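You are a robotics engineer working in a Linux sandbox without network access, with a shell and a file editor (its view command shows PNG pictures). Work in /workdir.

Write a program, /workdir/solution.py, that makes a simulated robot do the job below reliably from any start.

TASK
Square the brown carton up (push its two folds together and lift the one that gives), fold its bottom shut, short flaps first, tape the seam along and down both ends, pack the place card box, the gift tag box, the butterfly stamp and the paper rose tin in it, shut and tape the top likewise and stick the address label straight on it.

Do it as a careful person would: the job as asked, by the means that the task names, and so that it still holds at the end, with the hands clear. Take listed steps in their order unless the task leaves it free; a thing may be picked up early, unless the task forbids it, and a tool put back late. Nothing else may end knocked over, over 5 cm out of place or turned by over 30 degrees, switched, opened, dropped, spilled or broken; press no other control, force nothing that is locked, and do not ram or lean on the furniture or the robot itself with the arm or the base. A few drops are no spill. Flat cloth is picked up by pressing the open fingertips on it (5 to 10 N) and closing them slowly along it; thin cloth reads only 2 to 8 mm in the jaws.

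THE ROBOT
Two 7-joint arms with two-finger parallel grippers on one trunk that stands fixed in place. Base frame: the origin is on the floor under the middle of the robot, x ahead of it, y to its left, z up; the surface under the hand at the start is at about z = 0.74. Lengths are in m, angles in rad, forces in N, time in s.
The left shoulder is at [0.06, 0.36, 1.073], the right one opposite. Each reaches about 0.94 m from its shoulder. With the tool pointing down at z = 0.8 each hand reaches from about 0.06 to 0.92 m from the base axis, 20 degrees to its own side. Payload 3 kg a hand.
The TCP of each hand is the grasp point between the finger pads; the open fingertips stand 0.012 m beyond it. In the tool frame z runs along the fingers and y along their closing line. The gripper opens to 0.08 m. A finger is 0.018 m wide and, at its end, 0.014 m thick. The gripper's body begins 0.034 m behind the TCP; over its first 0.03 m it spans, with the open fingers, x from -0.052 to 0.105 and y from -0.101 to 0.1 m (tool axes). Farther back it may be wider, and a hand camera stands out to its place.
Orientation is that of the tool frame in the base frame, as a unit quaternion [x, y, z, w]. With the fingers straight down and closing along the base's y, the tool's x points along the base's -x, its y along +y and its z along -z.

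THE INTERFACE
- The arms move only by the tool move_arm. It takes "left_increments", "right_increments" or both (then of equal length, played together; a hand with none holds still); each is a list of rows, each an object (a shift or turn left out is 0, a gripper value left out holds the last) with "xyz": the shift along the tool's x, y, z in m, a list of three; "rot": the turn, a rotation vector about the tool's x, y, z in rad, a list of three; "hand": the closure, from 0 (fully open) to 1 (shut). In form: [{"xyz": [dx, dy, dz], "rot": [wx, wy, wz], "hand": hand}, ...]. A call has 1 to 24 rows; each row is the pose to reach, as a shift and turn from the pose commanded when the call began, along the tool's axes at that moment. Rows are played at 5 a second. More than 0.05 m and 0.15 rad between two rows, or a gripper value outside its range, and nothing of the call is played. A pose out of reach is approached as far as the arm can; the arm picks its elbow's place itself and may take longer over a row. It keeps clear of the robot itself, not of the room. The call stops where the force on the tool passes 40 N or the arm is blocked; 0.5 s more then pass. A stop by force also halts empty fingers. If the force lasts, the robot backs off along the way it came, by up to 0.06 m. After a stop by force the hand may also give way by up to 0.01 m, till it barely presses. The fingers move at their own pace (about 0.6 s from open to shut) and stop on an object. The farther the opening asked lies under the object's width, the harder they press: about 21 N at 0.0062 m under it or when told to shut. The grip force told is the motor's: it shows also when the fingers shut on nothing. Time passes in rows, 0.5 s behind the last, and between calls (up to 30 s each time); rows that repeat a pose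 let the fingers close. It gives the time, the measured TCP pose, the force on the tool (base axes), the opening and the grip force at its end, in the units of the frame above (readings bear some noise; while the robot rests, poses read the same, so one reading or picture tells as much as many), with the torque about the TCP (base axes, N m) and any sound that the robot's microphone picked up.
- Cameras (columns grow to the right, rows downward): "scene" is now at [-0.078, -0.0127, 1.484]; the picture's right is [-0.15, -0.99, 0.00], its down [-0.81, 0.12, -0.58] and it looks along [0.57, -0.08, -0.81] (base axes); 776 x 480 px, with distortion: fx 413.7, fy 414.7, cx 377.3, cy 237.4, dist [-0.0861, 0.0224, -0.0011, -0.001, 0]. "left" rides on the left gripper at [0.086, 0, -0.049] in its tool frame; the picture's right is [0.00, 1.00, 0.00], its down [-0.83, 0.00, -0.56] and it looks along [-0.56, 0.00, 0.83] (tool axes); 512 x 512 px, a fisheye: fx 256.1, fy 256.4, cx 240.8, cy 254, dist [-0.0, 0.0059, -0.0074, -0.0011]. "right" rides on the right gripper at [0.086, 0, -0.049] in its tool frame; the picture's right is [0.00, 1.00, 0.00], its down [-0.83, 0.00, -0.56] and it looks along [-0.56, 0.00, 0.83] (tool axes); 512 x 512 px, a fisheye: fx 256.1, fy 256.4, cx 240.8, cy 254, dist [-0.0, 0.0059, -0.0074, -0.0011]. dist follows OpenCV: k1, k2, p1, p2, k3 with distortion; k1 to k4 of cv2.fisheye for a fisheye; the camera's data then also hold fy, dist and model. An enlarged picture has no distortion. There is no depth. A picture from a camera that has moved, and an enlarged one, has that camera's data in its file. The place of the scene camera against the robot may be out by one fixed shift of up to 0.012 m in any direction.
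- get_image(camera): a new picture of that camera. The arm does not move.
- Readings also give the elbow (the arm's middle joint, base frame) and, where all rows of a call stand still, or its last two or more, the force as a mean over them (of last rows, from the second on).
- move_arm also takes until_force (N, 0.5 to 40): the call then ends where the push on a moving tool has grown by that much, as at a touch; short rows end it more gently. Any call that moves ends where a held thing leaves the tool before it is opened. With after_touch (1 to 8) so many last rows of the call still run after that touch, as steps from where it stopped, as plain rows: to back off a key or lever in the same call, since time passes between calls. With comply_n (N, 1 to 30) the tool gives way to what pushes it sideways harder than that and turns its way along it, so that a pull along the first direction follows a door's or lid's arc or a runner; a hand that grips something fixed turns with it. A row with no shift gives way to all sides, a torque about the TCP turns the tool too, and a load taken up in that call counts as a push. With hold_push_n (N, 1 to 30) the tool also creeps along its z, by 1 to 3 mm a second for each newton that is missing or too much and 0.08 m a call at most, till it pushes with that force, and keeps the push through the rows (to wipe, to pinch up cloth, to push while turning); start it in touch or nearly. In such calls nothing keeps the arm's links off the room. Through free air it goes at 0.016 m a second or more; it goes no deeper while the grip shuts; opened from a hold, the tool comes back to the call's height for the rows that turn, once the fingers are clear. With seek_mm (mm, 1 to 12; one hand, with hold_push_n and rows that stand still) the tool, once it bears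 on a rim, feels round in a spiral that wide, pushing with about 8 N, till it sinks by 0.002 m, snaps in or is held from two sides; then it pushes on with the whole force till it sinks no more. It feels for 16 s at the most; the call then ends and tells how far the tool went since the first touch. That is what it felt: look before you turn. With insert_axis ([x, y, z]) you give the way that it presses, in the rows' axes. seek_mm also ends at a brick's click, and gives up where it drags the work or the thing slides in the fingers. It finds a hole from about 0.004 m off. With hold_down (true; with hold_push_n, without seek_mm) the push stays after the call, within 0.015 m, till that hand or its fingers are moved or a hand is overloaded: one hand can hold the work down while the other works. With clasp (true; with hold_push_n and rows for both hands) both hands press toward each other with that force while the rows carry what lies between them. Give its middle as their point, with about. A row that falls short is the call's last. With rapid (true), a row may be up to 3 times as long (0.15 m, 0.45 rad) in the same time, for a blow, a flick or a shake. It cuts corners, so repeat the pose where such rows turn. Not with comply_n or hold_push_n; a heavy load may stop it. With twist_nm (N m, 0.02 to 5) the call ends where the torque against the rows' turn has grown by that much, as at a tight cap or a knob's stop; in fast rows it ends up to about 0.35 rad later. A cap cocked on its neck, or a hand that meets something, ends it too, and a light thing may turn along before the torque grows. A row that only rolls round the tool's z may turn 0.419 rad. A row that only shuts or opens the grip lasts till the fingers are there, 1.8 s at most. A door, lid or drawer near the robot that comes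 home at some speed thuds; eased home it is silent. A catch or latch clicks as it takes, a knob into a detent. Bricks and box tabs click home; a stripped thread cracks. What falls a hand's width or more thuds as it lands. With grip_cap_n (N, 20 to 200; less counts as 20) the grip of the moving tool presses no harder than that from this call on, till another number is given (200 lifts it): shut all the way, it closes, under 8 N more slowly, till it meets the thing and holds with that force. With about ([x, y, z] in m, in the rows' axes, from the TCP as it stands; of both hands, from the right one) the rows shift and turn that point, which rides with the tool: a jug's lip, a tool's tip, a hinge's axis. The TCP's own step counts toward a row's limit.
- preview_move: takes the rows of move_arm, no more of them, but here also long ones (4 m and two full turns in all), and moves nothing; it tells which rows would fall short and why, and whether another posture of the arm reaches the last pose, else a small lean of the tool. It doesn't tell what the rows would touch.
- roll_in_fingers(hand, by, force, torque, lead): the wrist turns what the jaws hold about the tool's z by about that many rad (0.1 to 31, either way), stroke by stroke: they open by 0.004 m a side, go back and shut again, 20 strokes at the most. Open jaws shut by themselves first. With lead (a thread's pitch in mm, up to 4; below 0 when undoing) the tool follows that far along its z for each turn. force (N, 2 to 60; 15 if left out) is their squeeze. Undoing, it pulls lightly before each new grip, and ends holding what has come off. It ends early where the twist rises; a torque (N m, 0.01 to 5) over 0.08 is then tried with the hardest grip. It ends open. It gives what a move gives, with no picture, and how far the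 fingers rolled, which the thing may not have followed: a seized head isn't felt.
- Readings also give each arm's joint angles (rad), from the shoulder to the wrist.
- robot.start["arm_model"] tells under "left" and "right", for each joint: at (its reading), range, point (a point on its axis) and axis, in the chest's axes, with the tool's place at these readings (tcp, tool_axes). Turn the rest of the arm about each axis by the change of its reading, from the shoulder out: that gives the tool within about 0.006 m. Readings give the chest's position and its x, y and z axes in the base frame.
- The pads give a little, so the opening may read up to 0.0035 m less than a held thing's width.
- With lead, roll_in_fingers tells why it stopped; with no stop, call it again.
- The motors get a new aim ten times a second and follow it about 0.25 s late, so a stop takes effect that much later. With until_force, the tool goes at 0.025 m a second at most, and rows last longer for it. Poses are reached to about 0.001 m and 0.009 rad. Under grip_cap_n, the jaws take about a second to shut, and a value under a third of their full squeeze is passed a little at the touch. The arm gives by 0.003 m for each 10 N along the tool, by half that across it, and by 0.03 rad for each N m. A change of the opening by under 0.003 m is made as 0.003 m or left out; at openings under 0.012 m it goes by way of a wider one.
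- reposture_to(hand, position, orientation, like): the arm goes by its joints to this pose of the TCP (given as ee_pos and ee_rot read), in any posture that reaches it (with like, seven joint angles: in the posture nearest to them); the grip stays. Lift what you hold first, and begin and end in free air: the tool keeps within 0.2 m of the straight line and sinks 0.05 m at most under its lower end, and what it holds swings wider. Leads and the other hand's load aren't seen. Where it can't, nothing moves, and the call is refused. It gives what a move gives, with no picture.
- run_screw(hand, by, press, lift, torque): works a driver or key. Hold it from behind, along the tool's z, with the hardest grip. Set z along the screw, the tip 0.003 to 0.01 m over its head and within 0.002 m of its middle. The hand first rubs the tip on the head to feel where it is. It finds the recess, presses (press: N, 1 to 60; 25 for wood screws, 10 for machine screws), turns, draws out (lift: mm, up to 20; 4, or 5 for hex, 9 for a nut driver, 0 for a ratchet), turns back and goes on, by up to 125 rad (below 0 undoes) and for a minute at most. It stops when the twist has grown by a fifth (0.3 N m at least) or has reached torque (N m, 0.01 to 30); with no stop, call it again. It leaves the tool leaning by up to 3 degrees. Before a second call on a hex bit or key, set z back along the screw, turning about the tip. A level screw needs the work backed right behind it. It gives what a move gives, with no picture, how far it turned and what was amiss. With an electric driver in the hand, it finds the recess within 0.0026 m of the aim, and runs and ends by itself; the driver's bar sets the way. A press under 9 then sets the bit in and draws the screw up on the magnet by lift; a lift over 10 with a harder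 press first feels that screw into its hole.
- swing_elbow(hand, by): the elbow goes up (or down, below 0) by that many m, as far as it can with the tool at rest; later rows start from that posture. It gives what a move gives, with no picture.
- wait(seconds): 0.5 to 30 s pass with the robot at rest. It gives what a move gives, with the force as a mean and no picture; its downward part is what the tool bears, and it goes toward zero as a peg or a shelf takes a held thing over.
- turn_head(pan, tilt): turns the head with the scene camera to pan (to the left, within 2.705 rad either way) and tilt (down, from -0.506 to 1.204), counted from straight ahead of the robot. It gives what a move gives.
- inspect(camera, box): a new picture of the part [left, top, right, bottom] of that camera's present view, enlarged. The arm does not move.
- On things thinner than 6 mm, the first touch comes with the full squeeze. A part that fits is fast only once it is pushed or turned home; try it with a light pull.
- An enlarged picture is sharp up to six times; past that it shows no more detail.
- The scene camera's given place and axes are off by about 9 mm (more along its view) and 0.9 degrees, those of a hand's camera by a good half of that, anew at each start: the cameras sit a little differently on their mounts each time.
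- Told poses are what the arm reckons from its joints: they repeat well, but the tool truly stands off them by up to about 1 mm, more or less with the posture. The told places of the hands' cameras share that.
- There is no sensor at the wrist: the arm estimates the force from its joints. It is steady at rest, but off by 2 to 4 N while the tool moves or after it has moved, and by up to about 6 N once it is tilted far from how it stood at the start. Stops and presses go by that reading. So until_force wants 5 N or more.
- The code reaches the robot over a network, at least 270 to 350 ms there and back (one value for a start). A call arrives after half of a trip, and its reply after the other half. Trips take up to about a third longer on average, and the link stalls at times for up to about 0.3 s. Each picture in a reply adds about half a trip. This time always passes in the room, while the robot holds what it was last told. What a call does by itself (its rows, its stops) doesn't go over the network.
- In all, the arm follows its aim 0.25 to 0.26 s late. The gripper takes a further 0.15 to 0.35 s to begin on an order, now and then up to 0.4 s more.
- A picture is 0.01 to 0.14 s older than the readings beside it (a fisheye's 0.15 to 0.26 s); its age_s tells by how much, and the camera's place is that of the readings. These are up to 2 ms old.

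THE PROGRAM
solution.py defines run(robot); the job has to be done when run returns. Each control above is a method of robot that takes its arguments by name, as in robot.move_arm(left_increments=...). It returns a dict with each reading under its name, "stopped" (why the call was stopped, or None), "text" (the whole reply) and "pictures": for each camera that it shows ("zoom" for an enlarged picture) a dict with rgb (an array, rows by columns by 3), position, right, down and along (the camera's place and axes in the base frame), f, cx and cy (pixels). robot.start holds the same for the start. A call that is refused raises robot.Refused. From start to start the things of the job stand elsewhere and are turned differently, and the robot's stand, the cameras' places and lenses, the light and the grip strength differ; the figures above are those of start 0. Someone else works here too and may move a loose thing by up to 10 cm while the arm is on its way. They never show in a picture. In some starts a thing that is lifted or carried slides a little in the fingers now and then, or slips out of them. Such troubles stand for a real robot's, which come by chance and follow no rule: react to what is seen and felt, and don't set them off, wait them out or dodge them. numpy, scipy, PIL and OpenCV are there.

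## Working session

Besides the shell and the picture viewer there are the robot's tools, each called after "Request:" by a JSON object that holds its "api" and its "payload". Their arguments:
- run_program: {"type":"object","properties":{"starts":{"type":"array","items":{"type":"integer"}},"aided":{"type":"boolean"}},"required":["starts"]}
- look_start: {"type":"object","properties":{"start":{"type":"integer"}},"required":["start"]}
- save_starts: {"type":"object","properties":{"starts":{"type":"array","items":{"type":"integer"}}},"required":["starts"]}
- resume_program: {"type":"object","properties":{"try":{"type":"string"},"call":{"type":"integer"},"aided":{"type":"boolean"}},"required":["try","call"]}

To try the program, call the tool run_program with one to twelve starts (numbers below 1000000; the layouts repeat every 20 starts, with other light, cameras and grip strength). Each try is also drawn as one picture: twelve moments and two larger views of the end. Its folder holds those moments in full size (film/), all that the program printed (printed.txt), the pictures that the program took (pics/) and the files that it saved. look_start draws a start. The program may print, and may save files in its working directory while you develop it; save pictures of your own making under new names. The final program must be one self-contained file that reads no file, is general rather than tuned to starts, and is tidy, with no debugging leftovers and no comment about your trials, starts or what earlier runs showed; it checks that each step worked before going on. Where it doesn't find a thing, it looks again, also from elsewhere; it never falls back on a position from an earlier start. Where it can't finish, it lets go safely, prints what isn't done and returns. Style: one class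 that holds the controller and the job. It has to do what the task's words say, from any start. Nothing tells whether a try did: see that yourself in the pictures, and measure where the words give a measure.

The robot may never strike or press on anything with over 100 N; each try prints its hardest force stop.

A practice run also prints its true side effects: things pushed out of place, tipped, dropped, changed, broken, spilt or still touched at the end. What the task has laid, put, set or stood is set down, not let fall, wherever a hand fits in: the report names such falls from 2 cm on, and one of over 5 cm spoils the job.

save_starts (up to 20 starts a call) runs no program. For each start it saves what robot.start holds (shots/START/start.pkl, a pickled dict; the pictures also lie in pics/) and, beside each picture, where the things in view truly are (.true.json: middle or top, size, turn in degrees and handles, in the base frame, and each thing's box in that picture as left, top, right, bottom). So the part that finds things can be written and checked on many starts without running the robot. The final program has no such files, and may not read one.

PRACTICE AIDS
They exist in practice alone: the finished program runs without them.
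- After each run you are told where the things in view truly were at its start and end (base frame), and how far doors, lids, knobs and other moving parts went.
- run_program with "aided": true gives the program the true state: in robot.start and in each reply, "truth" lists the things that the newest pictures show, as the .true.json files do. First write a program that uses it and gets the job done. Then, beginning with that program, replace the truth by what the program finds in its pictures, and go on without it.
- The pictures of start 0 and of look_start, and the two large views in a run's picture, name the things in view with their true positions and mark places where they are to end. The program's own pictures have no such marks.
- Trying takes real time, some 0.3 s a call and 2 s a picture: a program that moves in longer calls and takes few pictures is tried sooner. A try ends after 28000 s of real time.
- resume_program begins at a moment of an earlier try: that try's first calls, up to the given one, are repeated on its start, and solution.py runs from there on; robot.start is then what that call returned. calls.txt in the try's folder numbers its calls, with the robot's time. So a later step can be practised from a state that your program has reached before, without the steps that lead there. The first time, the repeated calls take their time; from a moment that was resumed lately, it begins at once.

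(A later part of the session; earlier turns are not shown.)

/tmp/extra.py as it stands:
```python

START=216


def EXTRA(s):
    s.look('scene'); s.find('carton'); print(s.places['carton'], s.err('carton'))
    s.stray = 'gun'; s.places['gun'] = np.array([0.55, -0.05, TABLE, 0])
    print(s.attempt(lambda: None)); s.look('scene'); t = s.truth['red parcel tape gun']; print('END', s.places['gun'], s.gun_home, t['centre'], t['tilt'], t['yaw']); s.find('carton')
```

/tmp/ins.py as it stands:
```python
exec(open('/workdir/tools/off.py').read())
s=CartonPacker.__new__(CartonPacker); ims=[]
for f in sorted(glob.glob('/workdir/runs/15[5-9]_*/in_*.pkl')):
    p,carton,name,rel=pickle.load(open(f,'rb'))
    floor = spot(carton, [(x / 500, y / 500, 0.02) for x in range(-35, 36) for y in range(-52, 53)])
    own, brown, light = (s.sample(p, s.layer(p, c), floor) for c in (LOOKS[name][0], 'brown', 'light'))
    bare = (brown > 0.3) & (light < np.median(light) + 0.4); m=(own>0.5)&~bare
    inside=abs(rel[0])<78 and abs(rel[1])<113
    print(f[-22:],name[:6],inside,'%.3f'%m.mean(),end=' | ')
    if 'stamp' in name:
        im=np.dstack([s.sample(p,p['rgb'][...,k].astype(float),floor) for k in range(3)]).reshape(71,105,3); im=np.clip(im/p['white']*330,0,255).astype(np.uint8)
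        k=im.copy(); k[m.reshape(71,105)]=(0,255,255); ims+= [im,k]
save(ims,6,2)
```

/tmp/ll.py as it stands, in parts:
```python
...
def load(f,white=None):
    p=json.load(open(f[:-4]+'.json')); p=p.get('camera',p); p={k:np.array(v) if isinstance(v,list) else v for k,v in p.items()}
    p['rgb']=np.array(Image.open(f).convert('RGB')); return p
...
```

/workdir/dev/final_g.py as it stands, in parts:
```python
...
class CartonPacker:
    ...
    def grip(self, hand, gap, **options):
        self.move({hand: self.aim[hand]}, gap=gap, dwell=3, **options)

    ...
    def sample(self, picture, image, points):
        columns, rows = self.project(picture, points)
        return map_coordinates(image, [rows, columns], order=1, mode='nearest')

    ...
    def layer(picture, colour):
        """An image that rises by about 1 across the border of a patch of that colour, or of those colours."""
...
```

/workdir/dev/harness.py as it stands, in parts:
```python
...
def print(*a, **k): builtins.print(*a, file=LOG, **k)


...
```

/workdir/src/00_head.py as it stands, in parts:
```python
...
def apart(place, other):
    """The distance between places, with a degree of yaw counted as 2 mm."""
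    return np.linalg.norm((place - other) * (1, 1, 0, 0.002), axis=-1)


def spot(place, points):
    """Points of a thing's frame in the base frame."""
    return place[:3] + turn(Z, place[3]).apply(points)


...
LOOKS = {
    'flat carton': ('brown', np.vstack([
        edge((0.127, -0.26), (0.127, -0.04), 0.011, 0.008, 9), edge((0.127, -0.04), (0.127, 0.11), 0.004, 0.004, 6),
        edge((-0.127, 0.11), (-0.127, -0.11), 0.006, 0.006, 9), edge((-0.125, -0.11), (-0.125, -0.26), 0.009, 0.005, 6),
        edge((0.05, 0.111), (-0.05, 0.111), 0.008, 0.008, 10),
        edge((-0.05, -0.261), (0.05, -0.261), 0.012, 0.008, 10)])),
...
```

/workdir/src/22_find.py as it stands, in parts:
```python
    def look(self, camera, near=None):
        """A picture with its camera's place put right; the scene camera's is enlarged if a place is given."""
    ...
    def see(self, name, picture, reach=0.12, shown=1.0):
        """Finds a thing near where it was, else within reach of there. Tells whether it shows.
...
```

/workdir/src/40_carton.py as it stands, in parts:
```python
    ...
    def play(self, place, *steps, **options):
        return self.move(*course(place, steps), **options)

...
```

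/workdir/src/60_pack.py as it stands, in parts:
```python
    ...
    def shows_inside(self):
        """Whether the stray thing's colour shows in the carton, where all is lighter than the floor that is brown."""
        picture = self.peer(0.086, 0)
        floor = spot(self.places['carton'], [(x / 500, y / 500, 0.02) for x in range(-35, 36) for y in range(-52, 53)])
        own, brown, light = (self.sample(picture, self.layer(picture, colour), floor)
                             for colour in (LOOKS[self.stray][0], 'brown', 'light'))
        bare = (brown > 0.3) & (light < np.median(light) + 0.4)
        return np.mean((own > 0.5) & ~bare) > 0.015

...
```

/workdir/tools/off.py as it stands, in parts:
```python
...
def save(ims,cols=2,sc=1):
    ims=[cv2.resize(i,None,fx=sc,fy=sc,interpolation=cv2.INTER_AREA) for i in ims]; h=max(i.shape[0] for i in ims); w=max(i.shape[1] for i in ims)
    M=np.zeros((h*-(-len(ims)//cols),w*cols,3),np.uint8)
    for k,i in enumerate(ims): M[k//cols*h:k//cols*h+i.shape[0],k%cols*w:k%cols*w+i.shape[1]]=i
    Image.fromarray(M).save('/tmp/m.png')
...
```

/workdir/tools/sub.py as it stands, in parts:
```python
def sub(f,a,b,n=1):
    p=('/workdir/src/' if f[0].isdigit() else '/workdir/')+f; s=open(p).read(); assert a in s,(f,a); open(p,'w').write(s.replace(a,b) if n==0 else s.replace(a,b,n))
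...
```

```bash
cd /workdir && grep -n "def layer" -A32 src/20_see.py; grep -n "^LOOKS" -A14 src/*.py; grep -n "COLOURS\b" -A14 src/00_head.py | head -40; python3 /tmp/ins.py
```

```text
39:    def layer(picture, colour):
40-        """An image that rises by about 1 across the border of a patch of that colour, or of those colours."""
41-        rgb = cv2.GaussianBlur(picture['rgb'].astype(np.float32), (0, 0), 0.7) / picture['white']
42-        value = rgb.mean(2)
43-        if colour in ('white', 'light', 'dark'):
44-            light = np.log((rgb.min(2) if colour == 'white' else value) + 0.25) / 0.6
45-            return -light if colour == 'dark' else cv2.morphologyEx(light, cv2.MORPH_CLOSE, np.ones((5, 5)))
46-        red, green, blue = np.moveaxis(rgb, 2, 0)
47-        chroma = (red - (green + blue) / 2 + 0.866j * (green - blue)) / (value + 0.1)
48-        tints = [chroma * np.exp(-1j * np.radians(hue)) / full for hue, full in map(HUES.get, colour.split())]
49-        return np.clip(np.max([tint.real - 1.6 * np.abs(tint.imag) for tint in tints], axis=0), 0, 1)
50-
51-    def fit(self, picture, look, place, span, step=0.008):
52-        """Moves an outline within span of a place, in ever finer steps, to where it borders its colour best.
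53-
54-        Returns that place and the share of the outline that the picture bears out."""
55-        parts = [(colour, self.layer(picture, colour), rows) for colour, rows in zip(look[::2], look[1::2])]
56-        outline, rim = np.vstack(look[1::2]), self.places.get('table edge')
57-        place, span = np.array(place, float), np.array(span, float)
58-        radius = np.hypot(outline[:, 0], outline[:, 1]).max()
59-        pixel = np.linalg.norm(place[:3] + outline[:, :3].mean(0) - picture['position']) / picture['f']
60-        slack = max(min(step, 0.005), pixel)
61-
62-        def rises(colour, image, rows, places, depth):
63-            spin = np.exp(1j * np.radians(places[:, 3:]))
64-            points = (rows[:, 0] + 1j * rows[:, 1]) * spin + places[:, :1] + 1j * places[:, 1:2]
65-            normals = (rows[:, 3] + 1j * rows[:, 4]) * spin
66-            facing = ((complex(*picture['position'][:2]) - points) / normals).real > 0
67-            points = np.dstack([points.real, points.imag, rows[:, 2] - facing * rows[:, 6] + places[:, 2:3]])
68-            normals = depth * np.dstack([normals.real, normals.imag, rows[:, 5] + 0 * normals.real])
69-            rise = self.sample(picture, image, points - normals) - self.sample(picture, image, points + normals)
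70-            if 'brown' in colour and rim is not None:  # the table's front is brown as well
71-                rise *= (points + normals - rim[:3]) @ heading(rim[3]) > 0.002
src/00_head.py:195:LOOKS = {
src/00_head.py-196-    'flat carton': ('brown', np.vstack([
src/00_head.py-197-        edge((0.127, -0.26), (0.127, -0.04), 0.011, 0.008, 9), edge((0.127, -0.04), (0.127, 0.11), 0.004, 0.004, 6),
src/00_head.py-198-        edge((-0.127, 0.11), (-0.127, -0.11), 0.006, 0.006, 9), edge((-0.125, -0.11), (-0.125, -0.26), 0.009, 0.005, 6),
src/00_head.py-199-        edge((0.05, 0.111), (-0.05, 0.111), 0.008, 0.008, 10),
src/00_head.py-200-        edge((-0.05, -0.261), (0.05, -0.261), 0.012, 0.008, 10)])),
src/00_head.py-201-    'gun': ('red', np.vstack([handle(0.07), disc(0.1268, 0.026, 0.036, 0.054)])),
src/00_head.py-202-    'upturned gun': ('red', leaning(handle(0.06), 2.7, (0, 0, 0.029), (0, 0, 0.029 - DROOP)),
src/00_head.py-203-                     'brown', disc(0.1268, -0.026, 0.052, 0.055, 0.052, count=48)[28:45]),
src/00_head.py-204-    'tipped gun': ('red', leaning(np.vstack([edge((-0.055, -0.0175), (0.065, -0.0175), 0.009, 0.018, 16),
src/00_head.py-205-                                             edge((0.065, 0.0175), (-0.055, 0.0175), 0.009, 0.018, 16)]),
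src/00_head.py-206-                                  23, (0.1268, 0, -0.026), (0, 0, 0.052)), 'brown', wheel(0.052, 0.05)),
src/00_head.py-207-    'label': ('light', np.vstack([
src/00_head.py-208-        edge((-0.025, -0.038), (0.057, -0.038), 0.075), edge((0.057, -0.038), (0.057, 0.038), 0.075),
src/00_head.py-209-        edge((0.057, 0.038), (-0.025, 0.038), 0.075)])),
--
src/00_head.py:245:LOOKS.update({name: (LOOKS[name.split(' ', 1)[1]][0], block(-a / 2, a / 2, -b / 2, b / 2, c - 0.003, c - 0.005))
src/00_head.py-246-              for name, (a, b, c) in UPSET.items()})
src/00_head.py-247-SEARCH.update({name: (90, 0.22) for name in UPSET})
src/00_head.py-248-
src/00_head.py-249-# How each is packed: the hand's pitch, where it grips along the thing, and the thing's x and z in the carton.
src/00_head.py-250-# The hand fits in on the middle line only, and the short flaps swing in beside it, so the things are stacked.
src/00_head.py-251-STOWAGE = {'place card box': (30, 0.014, -0.012, 0.003), 'gift tag box': (25, 0, -0.012, 0.035),
src/00_head.py-252-           'butterfly stamp': (25, 0, -0.04, 0.063), 'paper rose tin': (10, 0, 0.016, 0.063)}
src/00_head.py-253-
src/00_head.py-254-# How the carton is clasped for each quarter turn: its extent (x from, x to, z from, z to) about the middle of its
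src/00_head.py-255-# walls, the point (x, z) on the end walls that is held, and the roll of the hands at the start.
src/00_head.py-256-STAND_UP = ((-0.127, 0.127, -0.078, 0.078), (-0.018, 0.045), -45)
src/00_head.py-257-LAY_DOWN = ((-0.078, 0.078, -0.127, 0.053), (-0.045, 0.018), -45)
src/00_head.py-258-SET_UPRIGHT = ((-0.127, 0.053, -0.078, 0.078), (-0.052, 0.046), -90)
src/00_head.py-259-# The hand's tilt and grasp point, in the gun's frame, at which the palm keeps the heavy nose from sinking.
55_start343/in_276.pkl place  False 0.000 | 55_start343/in_294.pkl place  False 0.000 | 55_start343/in_334.pkl place  True 0.113 | 55_start343/in_340.pkl gift t False 0.000 | 55_start343/in_359.pkl gift t True 0.130 | 55_start343/in_365.pkl butter False 0.009 | 55_start343/in_384.pkl butter True 0.079 | 55_start343/in_390.pkl paper  False 0.000 | 55_start351/in_271.pkl place  False 0.000 | 55_start351/in_290.pkl place  True 0.107 | 55_start351/in_296.pkl gift t False 0.000 | 55_start351/in_315.pkl gift t True 0.078 | 55_start351/in_321.pkl butter False 0.026 | 55_start351/in_340.pkl butter True 0.000 | 55_start351/in_357.pkl butter True 0.000 | 55_start351/in_374.pkl butter True 0.000 | 55_start354/in_284.pkl place  False 0.000 | 55_start354/in_302.pkl place  True 0.067 | 55_start354/in_307.pkl gift t False 0.000 | 55_start354/in_325.pkl gift t True 0.052 | 55_start354/in_331.pkl butter False 0.000 | 55_start354/in_427.pkl paper  False 0.000 | 55_start360/in_292.pkl place  False 0.000 | 55_start360/in_310.pkl place  True 0.110 | 55_start360/in_315.pkl gift t False 0.000 | 55_start360/in_333.pkl gift t True 0.061 | 55_start360/in_338.pkl butter False 0.001 | 55_start369/in_289.pkl place  False 0.000 | 55_start369/in_307.pkl place  True 0.091 | 55_start369/in_312.pkl gift t False 0.000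 | 55_start369/in_330.pkl gift t True 0.076 | 55_start369/in_336.pkl butter False 0.012 | 55_start369/in_354.pkl butter True 0.066 | 55_start369/in_360.pkl paper  False 0.000 | 
```

```bash
cd /workdir && sed -n 210,244p src/00_head.py; grep -n "^HUES" -A3 src/00_head.py; cat > /tmp/ins2.py <<'E'
exec(open('/workdir/tools/off.py').read())
s=CartonPacker.__new__(CartonPacker); ims=[]
for f in sorted(glob.glob('/workdir/runs/15[5-9]_*/in_*.pkl')):
    p,carton,name,rel=pickle.load(open(f,'rb'))
    if 'stamp' not in name: continue
    floor = spot(carton, [(x / 500, y / 500, 0.02) for x in range(-35, 36) for y in range(-52, 53)])
    own, brown, light, red = (s.sample(p, s.layer(p, c), floor) for c in (LOOKS[name][0], 'brown', 'light','red'))
    inside=abs(rel[0])<78 and abs(rel[1])<113
    out=[]
    for bt,lm in ((0.3,0.4),(0.3,0.55),(0.6,0.55),(0.6,0.65),(0.8,0.55)):
        bare = (brown > bt) & (light < np.median(light) + lm); m=(own>0.5)&~bare; out.append(m.mean())
    for lm in (0.5,0.55,0.6,0.65):
        bare = (brown > red) & (light < np.median(light) + lm); m=(own>0.5)&~bare; out.append(m.mean())
    print(f[-22:],inside,np.round(out,3), 'red', np.round(np.mean((red>0.5)&(red>brown)),3))
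    im=np.dstack([s.sample(p,p['rgb'][...,k].astype(float),floor) for k in range(3)]).reshape(71,105,3); im=np.clip(im/p['white']*330,0,255).astype(np.uint8)
    k=im.copy(); k[m.reshape(71,105)]=(0,255,255); ims+= [im,k]
save(ims,6,2)
E
python3 /tmp/ins2.py
```

```text
    'laid label': ('white', block(-0.057, 0.057, -0.038, 0.038, FEEDER)),
    'feeder': ('dark', block(-0.039, 0.079, -0.06, 0.06, 0.075, 0.075)),
    'board': ('dark', block(-0.095, 0.095, -0.13, 0.13, BOARD, BOARD)),
    'table edge': ('light', edge((0, 0.4), (0, -0.4), 0, count=40)),
    'wall': ('dark', edge((0.4, 0), (-0.25, 0), 0, count=50)),
    'leaflet': ('brown', leaning(np.vstack([
        disc(0.049, 0.104, 0.04, 0, count=12), block(0.006, 0.079, -0.146, -0.049, 0, count=3)]
        + [disc(0.138, y, 0.036, 0, count=10) for y in (0.15, 0.05, -0.05)]), 67)),
    'place card box': ('purple', block(-0.05, 0.05, -0.0275, 0.0275, 0.032, 0.032)),
    'gift tag box': ('green', block(-0.0425, 0.0425, -0.025, 0.025, 0.028, 0.028)),
    'butterfly stamp': ('brown red', block(-0.025, 0.025, -0.025, 0.025, 0.026, 0.022)),
    'paper rose tin': ('pink', disc(0, 0, 0.026, 0.032, 0.032)),
    'finger pads': ('dark', np.vstack([
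        edge((0.0063, 0.041), (0.0063, 0.051), 0.0123, count=5),
        edge((-0.0055, 0.04), (0.0063, 0.04), 0.0123, count=5),
        edge((0.0063, -0.051), (0.0063, -0.041), 0.0123, count=5),
        edge((0.0063, -0.04), (-0.0055, -0.04), 0.0123, count=5)])),
}
# By how much each may be turned from where it is expected, and the least share of its outline that has to show.
SEARCH = {'flat carton': (40, 0.3), 'carton': (30, 0.38), 'gun': (35, 0.45), 'upturned gun': (35, 0.35),
          'tipped gun': (35, 0.4),
          'label': (15, 0.6), 'laid label': (30, 0.4), 'feeder': (45, 0.35), 'board': (90, 0.35),
          'table edge': (15, 0.4), 'leaflet': (25, 0.15), 'place card box': (90, 0.35), 'gift tag box': (90, 0.22),
          'butterfly stamp': (45, 0.4), 'paper rose tin': (0, 0.35)}
# Hue (degrees from red toward yellow) and the saturation from which a pixel counts fully.
HUES = {'brown': (31, 0.35), 'red': (0, 0.45), 'purple': (-94, 0.13), 'green': (90, 0.16), 'pink': (-24, 0.25)}

# What is packed, in order: its length, width and height.
GOODS = {'place card box': (0.1, 0.055, 0.032), 'gift tag box': (0.085, 0.05, 0.028),
         'butterfly stamp': (0.05, 0.05, 0.026), 'paper rose tin': (0.052, 0.052, 0.032)}
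SPARE = 0.016  # how much wider than that the fingers open

# The same for one that has landed on its edge or on its end.
UPSET = {f'{how} {name}': size for name, (a, b, c) in GOODS.items()
         for how, size in (('tipped', (a, c, b)), ('upended', (b, c, a))) if how == 'tipped' or a > b}
235:HUES = {'brown': (31, 0.35), 'red': (0, 0.45), 'purple': (-94, 0.13), 'green': (90, 0.16), 'pink': (-24, 0.25)}
236-
237-# What is packed, in order: its length, width and height.
238-GOODS = {'place card box': (0.1, 0.055, 0.032), 'gift tag box': (0.085, 0.05, 0.028),
55_start343/in_365.pkl False [0.009 0.    0.013 0.013 0.293 0.    0.    0.    0.   ] red 0.0
55_start343/in_384.pkl True [0.079 0.069 0.08  0.077 0.357 0.07  0.069 0.069 0.066] red 0.0
55_start351/in_321.pkl False [0.026 0.    0.022 0.022 0.074 0.001 0.001 0.001 0.001] red 0.0
55_start351/in_340.pkl True [0.    0.    0.021 0.021 0.114 0.072 0.072 0.072 0.072] red 0.071
55_start351/in_357.pkl True [0.    0.    0.014 0.014 0.102 0.074 0.074 0.074 0.074] red 0.073
55_start351/in_374.pkl True [0.    0.    0.023 0.023 0.113 0.069 0.069 0.069 0.069] red 0.069
55_start354/in_331.pkl False [0.    0.    0.015 0.015 0.199 0.    0.    0.    0.   ] red 0.0
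55_start360/in_338.pkl False [0.001 0.001 0.025 0.025 0.129 0.001 0.001 0.001 0.001] red 0.001
55_start369/in_336.pkl False [0.012 0.    0.022 0.022 0.147 0.    0.    0.    0.   ] red 0.0
55_start369/in_354.pkl True [0.066 0.057 0.082 0.07  0.21  0.061 0.057 0.052 0.044] red 0.0
```

```bash
cd /workdir && python3 - <<'E'
exec(open('/workdir/tools/sub.py').read())
sub('60_pack.py','''        """Whether the stray thing's colour shows in the carton, where all is lighter than the floor that is brown."""''','''        """Whether the stray thing's colour shows in the carton. Brown counts only if far lighter than the card."""''')
sub('60_pack.py','''        own, brown, light = (self.sample(picture, self.layer(picture, colour), floor)
                             for colour in (LOOKS[self.stray][0], 'brown', 'light'))
        bare = (brown > 0.3) & (light < np.median(light) + 0.4)
        return np.mean((own > 0.5) & ~bare) > 0.015''','''        own, brown, red, light = (self.sample(picture, self.layer(picture, colour), floor)
                                  for colour in (LOOKS[self.stray][0], 'brown', 'red', 'light'))
        card = (brown > np.maximum(red, 0.3)) & (light < np.median(light) + 0.55)
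        return np.mean((own > 0.5) & ~card) > 0.02''')
E
sed -i 's/own, brown, light = (s.sample(p, s.layer(p, c), floor) for c in (LOOKS\[name\]\[0\], .brown., .light.))/own, brown, red, light = (s.sample(p, s.layer(p, c), floor) for c in (LOOKS[name][0], "brown", "red", "light"))/; s/bare = (brown > 0.3) \& (light < np.median(light) + 0.4)/bare = (brown > np.maximum(red, 0.3)) \& (light < np.median(light) + 0.55)/' /tmp/ins.py && python3 /tmp/ins.py; echo; grep -n "def see" -A28 src/2*.py | head -80; grep -n "def sight" -A32 src/*.py
```

```text
55_start343/in_276.pkl place  False 0.000 | 55_start343/in_294.pkl place  False 0.000 | 55_start343/in_334.pkl place  True 0.113 | 55_start343/in_340.pkl gift t False 0.000 | 55_start343/in_359.pkl gift t True 0.130 | 55_start343/in_365.pkl butter False 0.000 | 55_start343/in_384.pkl butter True 0.069 | 55_start343/in_390.pkl paper  False 0.000 | 55_start351/in_271.pkl place  False 0.000 | 55_start351/in_290.pkl place  True 0.107 | 55_start351/in_296.pkl gift t False 0.000 | 55_start351/in_315.pkl gift t True 0.078 | 55_start351/in_321.pkl butter False 0.001 | 55_start351/in_340.pkl butter True 0.072 | 55_start351/in_357.pkl butter True 0.074 | 55_start351/in_374.pkl butter True 0.069 | 55_start354/in_284.pkl place  False 0.000 | 55_start354/in_302.pkl place  True 0.067 | 55_start354/in_307.pkl gift t False 0.000 | 55_start354/in_325.pkl gift t True 0.052 | 55_start354/in_331.pkl butter False 0.000 | 55_start354/in_427.pkl paper  False 0.000 | 55_start360/in_292.pkl place  False 0.000 | 55_start360/in_310.pkl place  True 0.110 | 55_start360/in_315.pkl gift t False 0.000 | 55_start360/in_333.pkl gift t True 0.061 | 55_start360/in_338.pkl butter False 0.001 | 55_start369/in_289.pkl place  False 0.000 | 55_start369/in_307.pkl place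  True 0.091 | 55_start369/in_312.pkl gift t False 0.000 | 55_start369/in_330.pkl gift t True 0.076 | 55_start369/in_336.pkl butter False 0.000 | 55_start369/in_354.pkl butter True 0.057 | 55_start369/in_360.pkl paper  False 0.000 | 
src/22_find.py:34:    def see(self, name, picture, reach=0.12, shown=1.0):
src/22_find.py-35-        """Finds a thing near where it was, else within reach of there. Tells whether it shows.
src/22_find.py-36-
src/22_find.py-37-        shown is the share of it that is expected to be in view."""
src/22_find.py-38-        turned, least = SEARCH[name]
src/22_find.py-39-        looks = [self.silhouette(picture, shape) for shape in self.shapes] if name == 'carton' else [LOOKS[name]]
src/22_find.py-40-
src/22_find.py-41-        def near(place):
src/22_find.py-42-            return max((self.fit(picture, look, place, (0.015, 0.015, 0, min(turned, 8)), 0.005) for look in looks),
src/22_find.py-43-                       key=lambda fitted: fitted[1])
src/22_find.py-44-
src/22_find.py-45-        place, score = near(self.places[name])
src/22_find.py-46-        if score < 0.65 or apart(place, self.places[name]) > 0.014:
src/22_find.py-47-            look = looks[len(looks) // 2]
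src/22_find.py-48-            step = 0.005 + 0.045 * np.hypot(look[1][:, 0], look[1][:, 1]).max()
src/22_find.py-49-            other, better = near(self.fit(picture, look, self.places[name], (reach, reach, 0, turned), step)[0])
src/22_find.py-50-            if better > score + 0.03:
src/22_find.py-51-                place, score = other, better
src/22_find.py-52-        if score >= least * shown:
src/22_find.py-53-            self.places[name] = place
src/22_find.py-54-        return score >= least * shown
src/22_find.py-55-
src/22_find.py-56-    def view(self, hand, name):
src/22_find.py-57-        """The step from which a hand's camera looks down on a thing."""
src/22_find.py-58-        middle = spot(self.places[name], LOOKS[name][1][:, :3].mean(0) if name in LOOKS else (0, 0, 0))
src/22_find.py-59-        foot, height = SHOULDER * (1, SIDE[hand], 0), 0.94 if name in LOOKS else 1.1
src/22_find.py-60-        out = np.array([max(middle[0] + 0.03, 0.42), middle[1], 0]) - foot
src/22_find.py-61-        return {hand: (foot + out * min(1, REACH / np.linalg.norm(out)) + height * Z, DOWN)}
src/22_find.py-62-
src/50_tape.py:3:    def sight(self, name, step, height, gap, onward, slack=1):
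src/50_tape.py-4-        """Hovers over a step onto a thing. Tells whether the hand's camera shows the thing where it was.
src/50_tape.py-5-
src/50_tape.py-6-        With more slack, less of it has to show and it may be farther off."""
src/50_tape.py-7-        (hand,), place = step, self.places[name]
src/50_tape.py-8-        self.hover(place, step, height, gap, onward)
src/50_tape.py-9-        if self.see(name, self.look(hand), shown=1 / slack):
src/50_tape.py-10-            return apart(self.places[name], place) < 0.012 * slack
src/50_tape.py-11-        self.rest()
src/50_tape.py-12-        self.find(name)
src/50_tape.py-13-        return False
src/50_tape.py-14-
src/50_tape.py-15-    def grasp(self, name, step, width, onward=(), spare=0.022, tolerance=0.008):
src/50_tape.py-16-        """Takes a step onto a thing and grips it. Gives up if the thing is elsewhere than it was."""
src/50_tape.py-17-        (hand,), opening, before = step, width + spare, backed(step, 0.04)
src/50_tape.py-18-        if not self.sight(name, step, 0.09, opening, onward):
src/50_tape.py-19-            return False
src/50_tape.py-20-        place = self.places[name]
src/50_tape.py-21-        self.play(place, before)
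src/50_tape.py-22-        if (self.play(place, step, pace=0.005, until_force=14)
src/50_tape.py-23-                and self.see(name, self.look(hand), shown=0.7) and apart(self.places[name], place) < tolerance):
src/50_tape.py-24-            self.places[name] = place
src/50_tape.py-25-            self.grip(hand, 0)
src/50_tape.py-26-            if abs(self.gap(hand) - width) < 0.006:
src/50_tape.py-27-                return True
src/50_tape.py-28-            self.grip(hand, opening)
src/50_tape.py-29-        self.play(place, before, pace=0.01)
src/50_tape.py-30-        return False
src/50_tape.py-31-
src/50_tape.py-32-    def grippable(self, name, grasp, opening, carton):
src/50_tape.py-33-        """Whether the hand has room for a grasp on a thing. If not, it drags the thing by its top to where it has."""
src/50_tape.py-34-        (hand,), place, (foot, top) = grasp, self.places[name], DRAGGED[name]
src/50_tape.py-35-        things = {*self.around_carton(), carton} - {name, self.stray, 'board'}
```

```bash
cd /workdir && cat src/90_run.py; sed -n 1,14p src/50_tape.py; sed -n 158,215p src/50_tape.py
```

```text
    # ------------------------------------------------------------------ the job

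    def steps(self):
        """What is to be done, each step with its actions. An action that fails can be begun again."""
        return [('find the things', self.survey),
                ('square the carton up', self.make_room, self.square_up),
                ('stand it bottom up', self.stand_up),
                ('fold the bottom shut', lambda: self.fold_flaps(BOTTOM_UP, 0)),
                ('tape the bottom', *self.taping(BOTTOM_UP)),
                ('turn the carton over', self.lay_down, self.set_upright),
                ('spread the top flaps', self.spread_flaps),
                *((f'pack the {name}', lambda name=name: self.pack(name)) for name in GOODS),
                ('fold the top shut', lambda: self.fold_flaps(UPRIGHT, SPREAD)),
                ('tape the top', *self.taping(UPRIGHT), self.tidy_gun),
                ('stick the label on', self.lay_label, self.smooth_label)]

    def let_go(self):
        """Puts back what the hands carry, lets go of all else and takes them away."""
        for hand in SIDE:
            name = self.held.get(hand)
            if name == 'gun':
                self.shift([hand], 0.06 * Z - 0.06 * heading(self.places['carton'][3] + 90), pace=0.01)
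                self.put_gun_down()
            elif name == 'wedged gun':
                self.ground_gun()
            elif name in GOODS:
                self.put_back(name)
            elif name != 'flaps':
                gap = 0 if name == 'label' else min(self.gap(hand) + 0.015, 0.08)
                self.shift([hand], 0.02 * Z, pace=0.005, gap=gap, roughly=True)
        if self.held.get('left') == 'flaps':
            self.release_flaps()
        self.rest()

    def put_label_back(self, hand):
        place = within(self.places['feeder'], (0.02, 0, 0, 0))
        self.make_way(hand)
        self.hover(place, self.laying(hand)[0], 0.02, None)
        self.play(place, *self.laying(hand), pace=0.005)
        self.release_label(hand, place)
        self.rest()

    def attempt(self, action):
        self.jams = []
        for _ in range(3):
            try:
                if self.stray:
                    self.find_stray()
                action()
                return True
            except RuntimeError as trouble:
                if not self.recover(trouble):
                    break
        return False

    def recover(self, trouble):
        print(f'Trouble: {trouble}.')
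        for _ in range(3):
            try:
                self.let_go()
                return True
            except RuntimeError as error:
                print(f'Trouble in letting go: {error}.')
        return False

    def run(self):
        steps = self.steps()
        while steps and all(self.attempt(action) for action in steps[0][1:]):
            steps.pop(0)
        for hand in [hand for hand, name in self.held.items() if name == 'label']:
            self.attempt(lambda: self.put_label_back(hand))
        print('Not done: ' + ', '.join(step[0] for step in steps) + '.' if steps else 'The job is done.')


def run(robot):
    CartonPacker(robot).run()
    # ------------------------------------------------------------------ the tape

    def sight(self, name, step, height, gap, onward, slack=1):
        """Hovers over a step onto a thing. Tells whether the hand's camera shows the thing where it was.

        With more slack, less of it has to show and it may be farther off."""
        (hand,), place = step, self.places[name]
        self.hover(place, step, height, gap, onward)
        if self.see(name, self.look(hand), shown=1 / slack):
            return apart(self.places[name], place) < 0.012 * slack
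        self.rest()
        self.find(name)
        return False

            arc = [turn(heading(place[3]), -side * angle).apply(top) - top for angle in (12, 24, 36)]
            self.move(*(shifted({'right': self.aim['right']}, way) for way in arc), pace=0.005, until_force=20)
            self.shift(['right'], 0.05 * Z, pace=0.01)
        self.rest()

    def right_gun(self, name):
        """Leaves the fallen gun if it lies well near its stand; else slides it there, or lifts it if it has to."""
        place, stand, things = self.places[name], self.gun_left, {*self.around_carton(), 'carton'} - {'gun'}
        free = abs(place[3] - stand[3]) < 70 and self.room_to_slide(GUN_FOOT, place, stand[None], things)[0] > 0
        if name == 'gun' and apart(place, stand) < 0.06:
            self.gun_left = place
        elif name == 'gun' and free:
            self.gun_left = place
            self.slide_gun(lambda: stand)
            self.rest()
        else:
            self.retrieve_gun(name)

    def retrieve_gun(self, name):
        """Lifts the fallen gun by its butt, so that it hangs nose down, and lays it right side up near its stand."""
        def plan(facing):
            step = shifted(self.at_butt(facing), -DROOP * Z * (name != 'gun'))
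            laid = facing if name == 'gun' else -facing
            arc = [self.at_butt(laid, angle) for angle in range(80, -1, -8)]
            self.places['gun'] = self.gun_left
            goal = self.gun_stand(arc[::2], 'carton')
            merit = sum(min(self.room(self.swept([end]), there, things)[0], 0.01) - self.cramp([end], there, 0.3)[0]
                        for end, there in ((step, place[None]), (arc[-1], goal[None])))
            return merit, facing, step, goal, course(goal, [self.hanging(laid, 0), shifted(arc[0], 0.03 * Z), *arc])

        things = {*self.around_carton(), 'carton'} - {'gun'}
        for _ in range(5):
            place = self.places[name]
            _, facing, step, goal, lowering = max(plan(1), plan(-1))
            self.places['gun'] = self.places[name] = place
            lifted, plumb = course(place, [self.hanging(facing, HANG), self.hanging(facing, 0)])
            way = [lifted, plumb, *self.swivel(plumb, lowering[0])]
            if (self.grippable(name, step, 2 * HANDLE, 'carton')
                    and self.grasp(name, step, HANDLE, way + lowering, tolerance=0.035)):
                self.held['right'], self.gun_left, self.lowering = 'gun', goal, lowering
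                self.move(lifted, pace=0.012)
                self.move(*way[1:], pace=0.02)
                self.put_gun_down()
                self.rest()
                self.gun_left = self.find('gun')
                return
        raise RuntimeError('the fallen gun could not be gripped')

    @staticmethod
    def swivel(start, end):
        """Steps between two of the right hand, which points down, that turn it the way round that its wrist allows."""
        (point, attitude), (goal, _) = start['right'], end['right']
        first, last = (np.degrees(np.arctan2(*step['right'][1].apply(X)[1::-1])) for step in (start, end))
        angle = wrap(last - 280) - wrap(first - 280)
        return [{'right': (point + share * (goal - point), turn(Z, share * angle) * attitude)}
                for share in (0.33, 0.67)]

    def tidy_gun(self):
```

```bash
cd /workdir && python3 - <<'E'
exec(open('/workdir/tools/sub.py').read())
sub('50_tape.py','''        if (self.play(place, step, pace=0.005, until_force=14)
                and self.see(name, self.look(hand), shown=0.7) and apart(self.places[name], place) < tolerance):
            self.places[name] = place
            self.grip(hand, 0)''','''        seen = self.play(place, step, pace=0.005, until_force=14) and self.see(name, self.look(hand), shown=0.7)
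        off, self.places[name] = apart(self.places[name], place), place
        if seen and off < tolerance:
            self.grip(hand, 0)''')
E
wc -l runs/155_start357/log.txt; tail -n 60 runs/155_start357/log.txt | cut -c1-200; cat runs/155_start357/printed.txt | cut -c1-200 | tail -20; sed -n 215,330p src/50_tape.py
```

```text
39 runs/155_start357/log.txt
== 1 find the things: call 19 t 30   wall -0.92
  #20 STRAIN slide_flat left 7.71 -> 1.45 (best 1.05) [ 0.2  0.1  0.2  2.  -0.   1.   1.7]
  #34 STRAIN reach_folds right 9.00 -> 1.58 (best 1.54) [ 0.9 -0.3 -0.6  2.4 -0.   0.9  1.8]
== 2 square the carton up: call 55 t 125 [ 0.479 -0.012  0.74   2.566] rw74 carton 2.7 -9.9 -1.4
== 3 stand it bottom up: call 72 t 162 [  0.485   0.06    0.74  -15.   ] rw86 carton 1.5 -3.5 1.0
== 4 fold the bottom shut: call 92 t 204 [  0.485   0.06    0.74  -15.   ] bbf45 btf1 fbf45 lbf89 rbf90 rw87 carton -1.0 -2.0 0.0
  #94 taped False carton 1.2 0.8 -0.3
  #110 INHAND gun [  8. -17.  47. -62.   1. -14.] tilt 7 gap 0.0218 take_gun
  #111 INHAND gun [ 22. -15.  38. -66.  -1.   8.] tilt 75 gap 0.0218 stroke
  #119 INHAND gun [ 23. -17.  35. -67.   2.  12.] tilt 74 gap 0.0218 stroke
  #120 INHAND gun [ 25. -16.  34. -67.   1.  15.] tilt 80 gap 0.0218 stroke
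  #131 STOP stopped in row 5 (right hand): the held thing left the tool; the commanded pose is now the measured one ['tape_half', 'put_gun_down', 'carry', 'move']
TROUBLE at call 131 t 282 ['<lambda>:1606', 'tape_half:1599', 'put_gun_down:1449', 'carry:518', 'move:375', 'check_loads:396']
TROUBLE left [0.507 0.129 0.935] [-1.3  1.9  7.2] [-1.14  1.14  1.52  2.35 -0.95  0.92 -0.84]
TROUBLE right [ 0.439 -0.288  1.016] [ 1.1 -0.3  1.5] [-1.72  1.31  1.78  2.48 -0.59  1.31 -2.66]
Trouble: the gun slipped out of the right hand.
  #145 STOP stopped in row 7 (right hand): the force on the tool changed by as much as was asked; the commanded pose now lies on the ['grasp_gun', 'grasp', 'play', 'move']
  #151 STOP stopped in row 7 (right hand): the force on the tool changed by as much as was asked; the commanded pose now lies on the ['grasp_gun', 'grasp', 'play', 'move']
  #157 STOP stopped in row 7 (right hand): the force on the tool changed by as much as was asked; the commanded pose now lies on the ['grasp_gun', 'grasp', 'play', 'move']
  #163 STOP stopped in row 8 (right hand): the force on the tool changed by as much as was asked; the commanded pose now lies on the ['grasp_gun', 'grasp', 'play', 'move']
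  #169 STOP stopped in row 7 (right hand): the force on the tool changed by as much as was asked; the commanded pose now lies on the ['grasp_gun', 'grasp', 'play', 'move']
  #175 STOP stopped in row 8 (right hand): the force on the tool changed by as much as was asked; the commanded pose now lies on the ['grasp_gun', 'grasp', 'play', 'move']
TROUBLE at call 176 t 363 ['find_stray:734', 'right_gun:1488', 'slide_gun:1418']
TROUBLE left [0.6   0.399 1.079] [0.4 0.2 0. ] [-1.58  0.57  1.71  2.05 -0.61  1.24  0.36]
TROUBLE right [ 0.225 -0.114  0.825] [0.9 0.2 0.8] [ 0.22 -0.09  0.8   2.95  0.92  0.42  0.65]
Trouble: the gun could not be moved.
  #185 STRAIN sight right 9.00 -> 3.06 (best 3.04) [ 1.6 -0.7 -0.6  2.6 -0.7  1.3 -1.2]
  #187 see gun False score 0.41 moved [0. 0. 0.] err gun -1.0 3.2 0.1
  #191 see gun False score 0.31 moved [0. 0. 0.] err gun -1.0 3.2 0.1
  #194 see gun False score 0.31 moved [0. 0. 0.] err gun -1.0 3.2 0.1
  #196 see gun False score 0.31 moved [0. 0. 0.] err gun -1.0 3.2 0.1
TROUBLE at call 198 t 410 ['find_stray:734', 'right_gun:1491', 'retrieve_gun:1513', 'grasp:1335', 'sight:1329', 'find:706']
TROUBLE left [0.6  0.4  1.08] [-0.2  0.5 -1. ] [-1.59  0.57  1.71  2.05 -0.61  1.24  0.36]
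TROUBLE right [ 0.599 -0.4    1.08 ] [0.8 0.8 2. ] [-1.57  0.64  1.71  2.03 -0.66  1.28  0.39]
Trouble: the gun is not to be seen.
FAILED at call 203 RuntimeError('gave up: tape the bottom') []
left [0.599 0.399 1.081] [ 0.6  0.2 -0.2] [-1.59  0.56  1.71  2.05 -0.6   1.24  0.36]
right [ 0.6  -0.4   1.08] [-0.2 -0.6  1.3] [-1.57  0.63  1.71  2.04 -0.65  1.28  0.39]
PEAK MB 144 cpu 29
    def tidy_gun(self):
        """Brings the gun back to where it belongs."""
        for _ in range(2):
            if apart(self.find('gun'), self.gun_home) > 0.025:
                self.slide_gun(lambda: self.gun_stand([self.on_handle()], 'carton', home=self.gun_home))
                self.rest()

    def hold_shut(self, mid):
        """Presses the long flaps down with the left hand, on the half of the seam that is not taped next."""
        top = mid + LID
        place = self.approach('carton', self.on_seam(top), 0.11, 0.08)
        self.play(place, self.on_seam(top + 0.06), pace=0.012)
        self.play(place, self.on_seam(top + 0.008), pace=0.005, gap=0.06)
        self.held['left'], self.shapes = 'flaps', standing(mid, 90)
        self.see('carton', self.look('scene', place), 0.03, shown=0.5)
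        self.shapes = standing(mid, 42) + standing(mid, 90)

    def release_flaps(self):
        del self.held['left']
        self.shift(['left'], 0.06 * Z, pace=0.01)

    def stroke(self, top):
        """Rolls tape from the middle of the seam to its right end and on down the end wall."""
        def steps(*rows):
            return [placed(place, self.with_roller(along, top + height, lean)) for along, height, lean in rows]

        def roll(*rows, pace):
            self.move(*steps(*rows), pace=pace)

        place = self.places['carton']
        self.take_gun(shifted(*steps((0.17, 0.08, 45)), 0.07 * X))  # well in from the table's edge
        whole = steps((-0.012, 0.04, 30), (-0.012, 0, 30), (0.111, 0, 50), (0.125, 0, 80), (0.118, -0.06, 80),
                      (0.21, 0.04, 55))
        self.prepare('right', self.aim['right'], whole, most=0.8)
        roll((-0.012, 0.04, 30), pace=0.045)
        roll((-0.012, 0.017, 30), pace=0.006)
        level = 0.017 - self.press('right', -Z, 7.5, 0.025)
        roll((0.04, level, 35), (0.08, level, 43), (0.111, level, 50), pace=0.01)
        roll((0.119, level + 0.001, 65), (0.125, level, 80), (0.129, level - 0.004, 80), (0.129, level - 0.011, 80),
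             pace=0.004)
        wall = 0.129 - self.press('right', heading(place[3] + 90), 6, 0.022)
        roll((wall, level - 0.06, 80), (wall, level - 0.06, 80), (wall + 0.01, level - 0.06, 80), pace=0.005)
        roll((0.17, -0.03, 72), (0.21, 0.04, 55), pace=0.02)

    def taped(self, top):
        """Whether the tape, which is redder than the card, covers the right half of the seam and runs down the end."""
        self.hover(self.places['carton'], {'right': (np.array([0, -0.15, top]), frame(-Z, -Y))}, 0.1, 0.08)
        picture = self.look('right')
        if not self.see('carton', picture):
            return False
        rgb = cv2.GaussianBlur(picture['rgb'].astype(np.float32), (0, 0), 1) / picture['white']
        redness = np.log((rgb[..., 0] + 0.02) / (rgb[..., 1] + 0.02))
        line = np.array([(0, -y, top) for y in np.arange(0, 0.106, 0.005)]
                        + [(0, -END, top - depth) for depth in np.arange(0.012, 0.046, 0.004)])
        tints = {x: self.sample(picture, redness, spot(self.places['carton'], line + x * X))
                 for x in (-0.042, -0.011, 0.011, 0.042)}
        lead = np.minimum(tints[-0.011] - tints[-0.042], tints[0.011] - tints[0.042])
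        return median_filter(lead, 3).min() > 0.06

    def tape_half(self, mid):
        for _ in range(3):
            if self.taped(mid + LID):
                return self.leave(self.places['carton'], standing(mid, 90), 0)
            self.rest()
            self.fetch(mid)
            self.hold_shut(mid)
            self.stroke(mid + LID)
            self.put_gun_down()
            self.release_flaps()
            self.rest(['left'])
        raise RuntimeError('the tape does not hold')

    def taping(self, mid):
        """The arm can roll tape toward the right only, so the carton is turned for the second half of the seam."""
        return (lambda: self.tape_half(mid), lambda: self.turn_on(mid, 1, 100, -80),
                lambda: self.turn_on(mid, -1, 0, 0), lambda: self.tape_half(mid))
```

```bash
cd /workdir && python3 tools/build.py final && cp solution.py dev/final_h.py && rm -rf dev/src_ctx26 && cp -r src dev/src_ctx26 && awk 'length>120' solution.py | wc -l; python3 -m pyflakes solution.py 2>&1 | head; wc -l solution.py
```

```text
0
python3.13: No module named pyflakes
1930 solution.py
```

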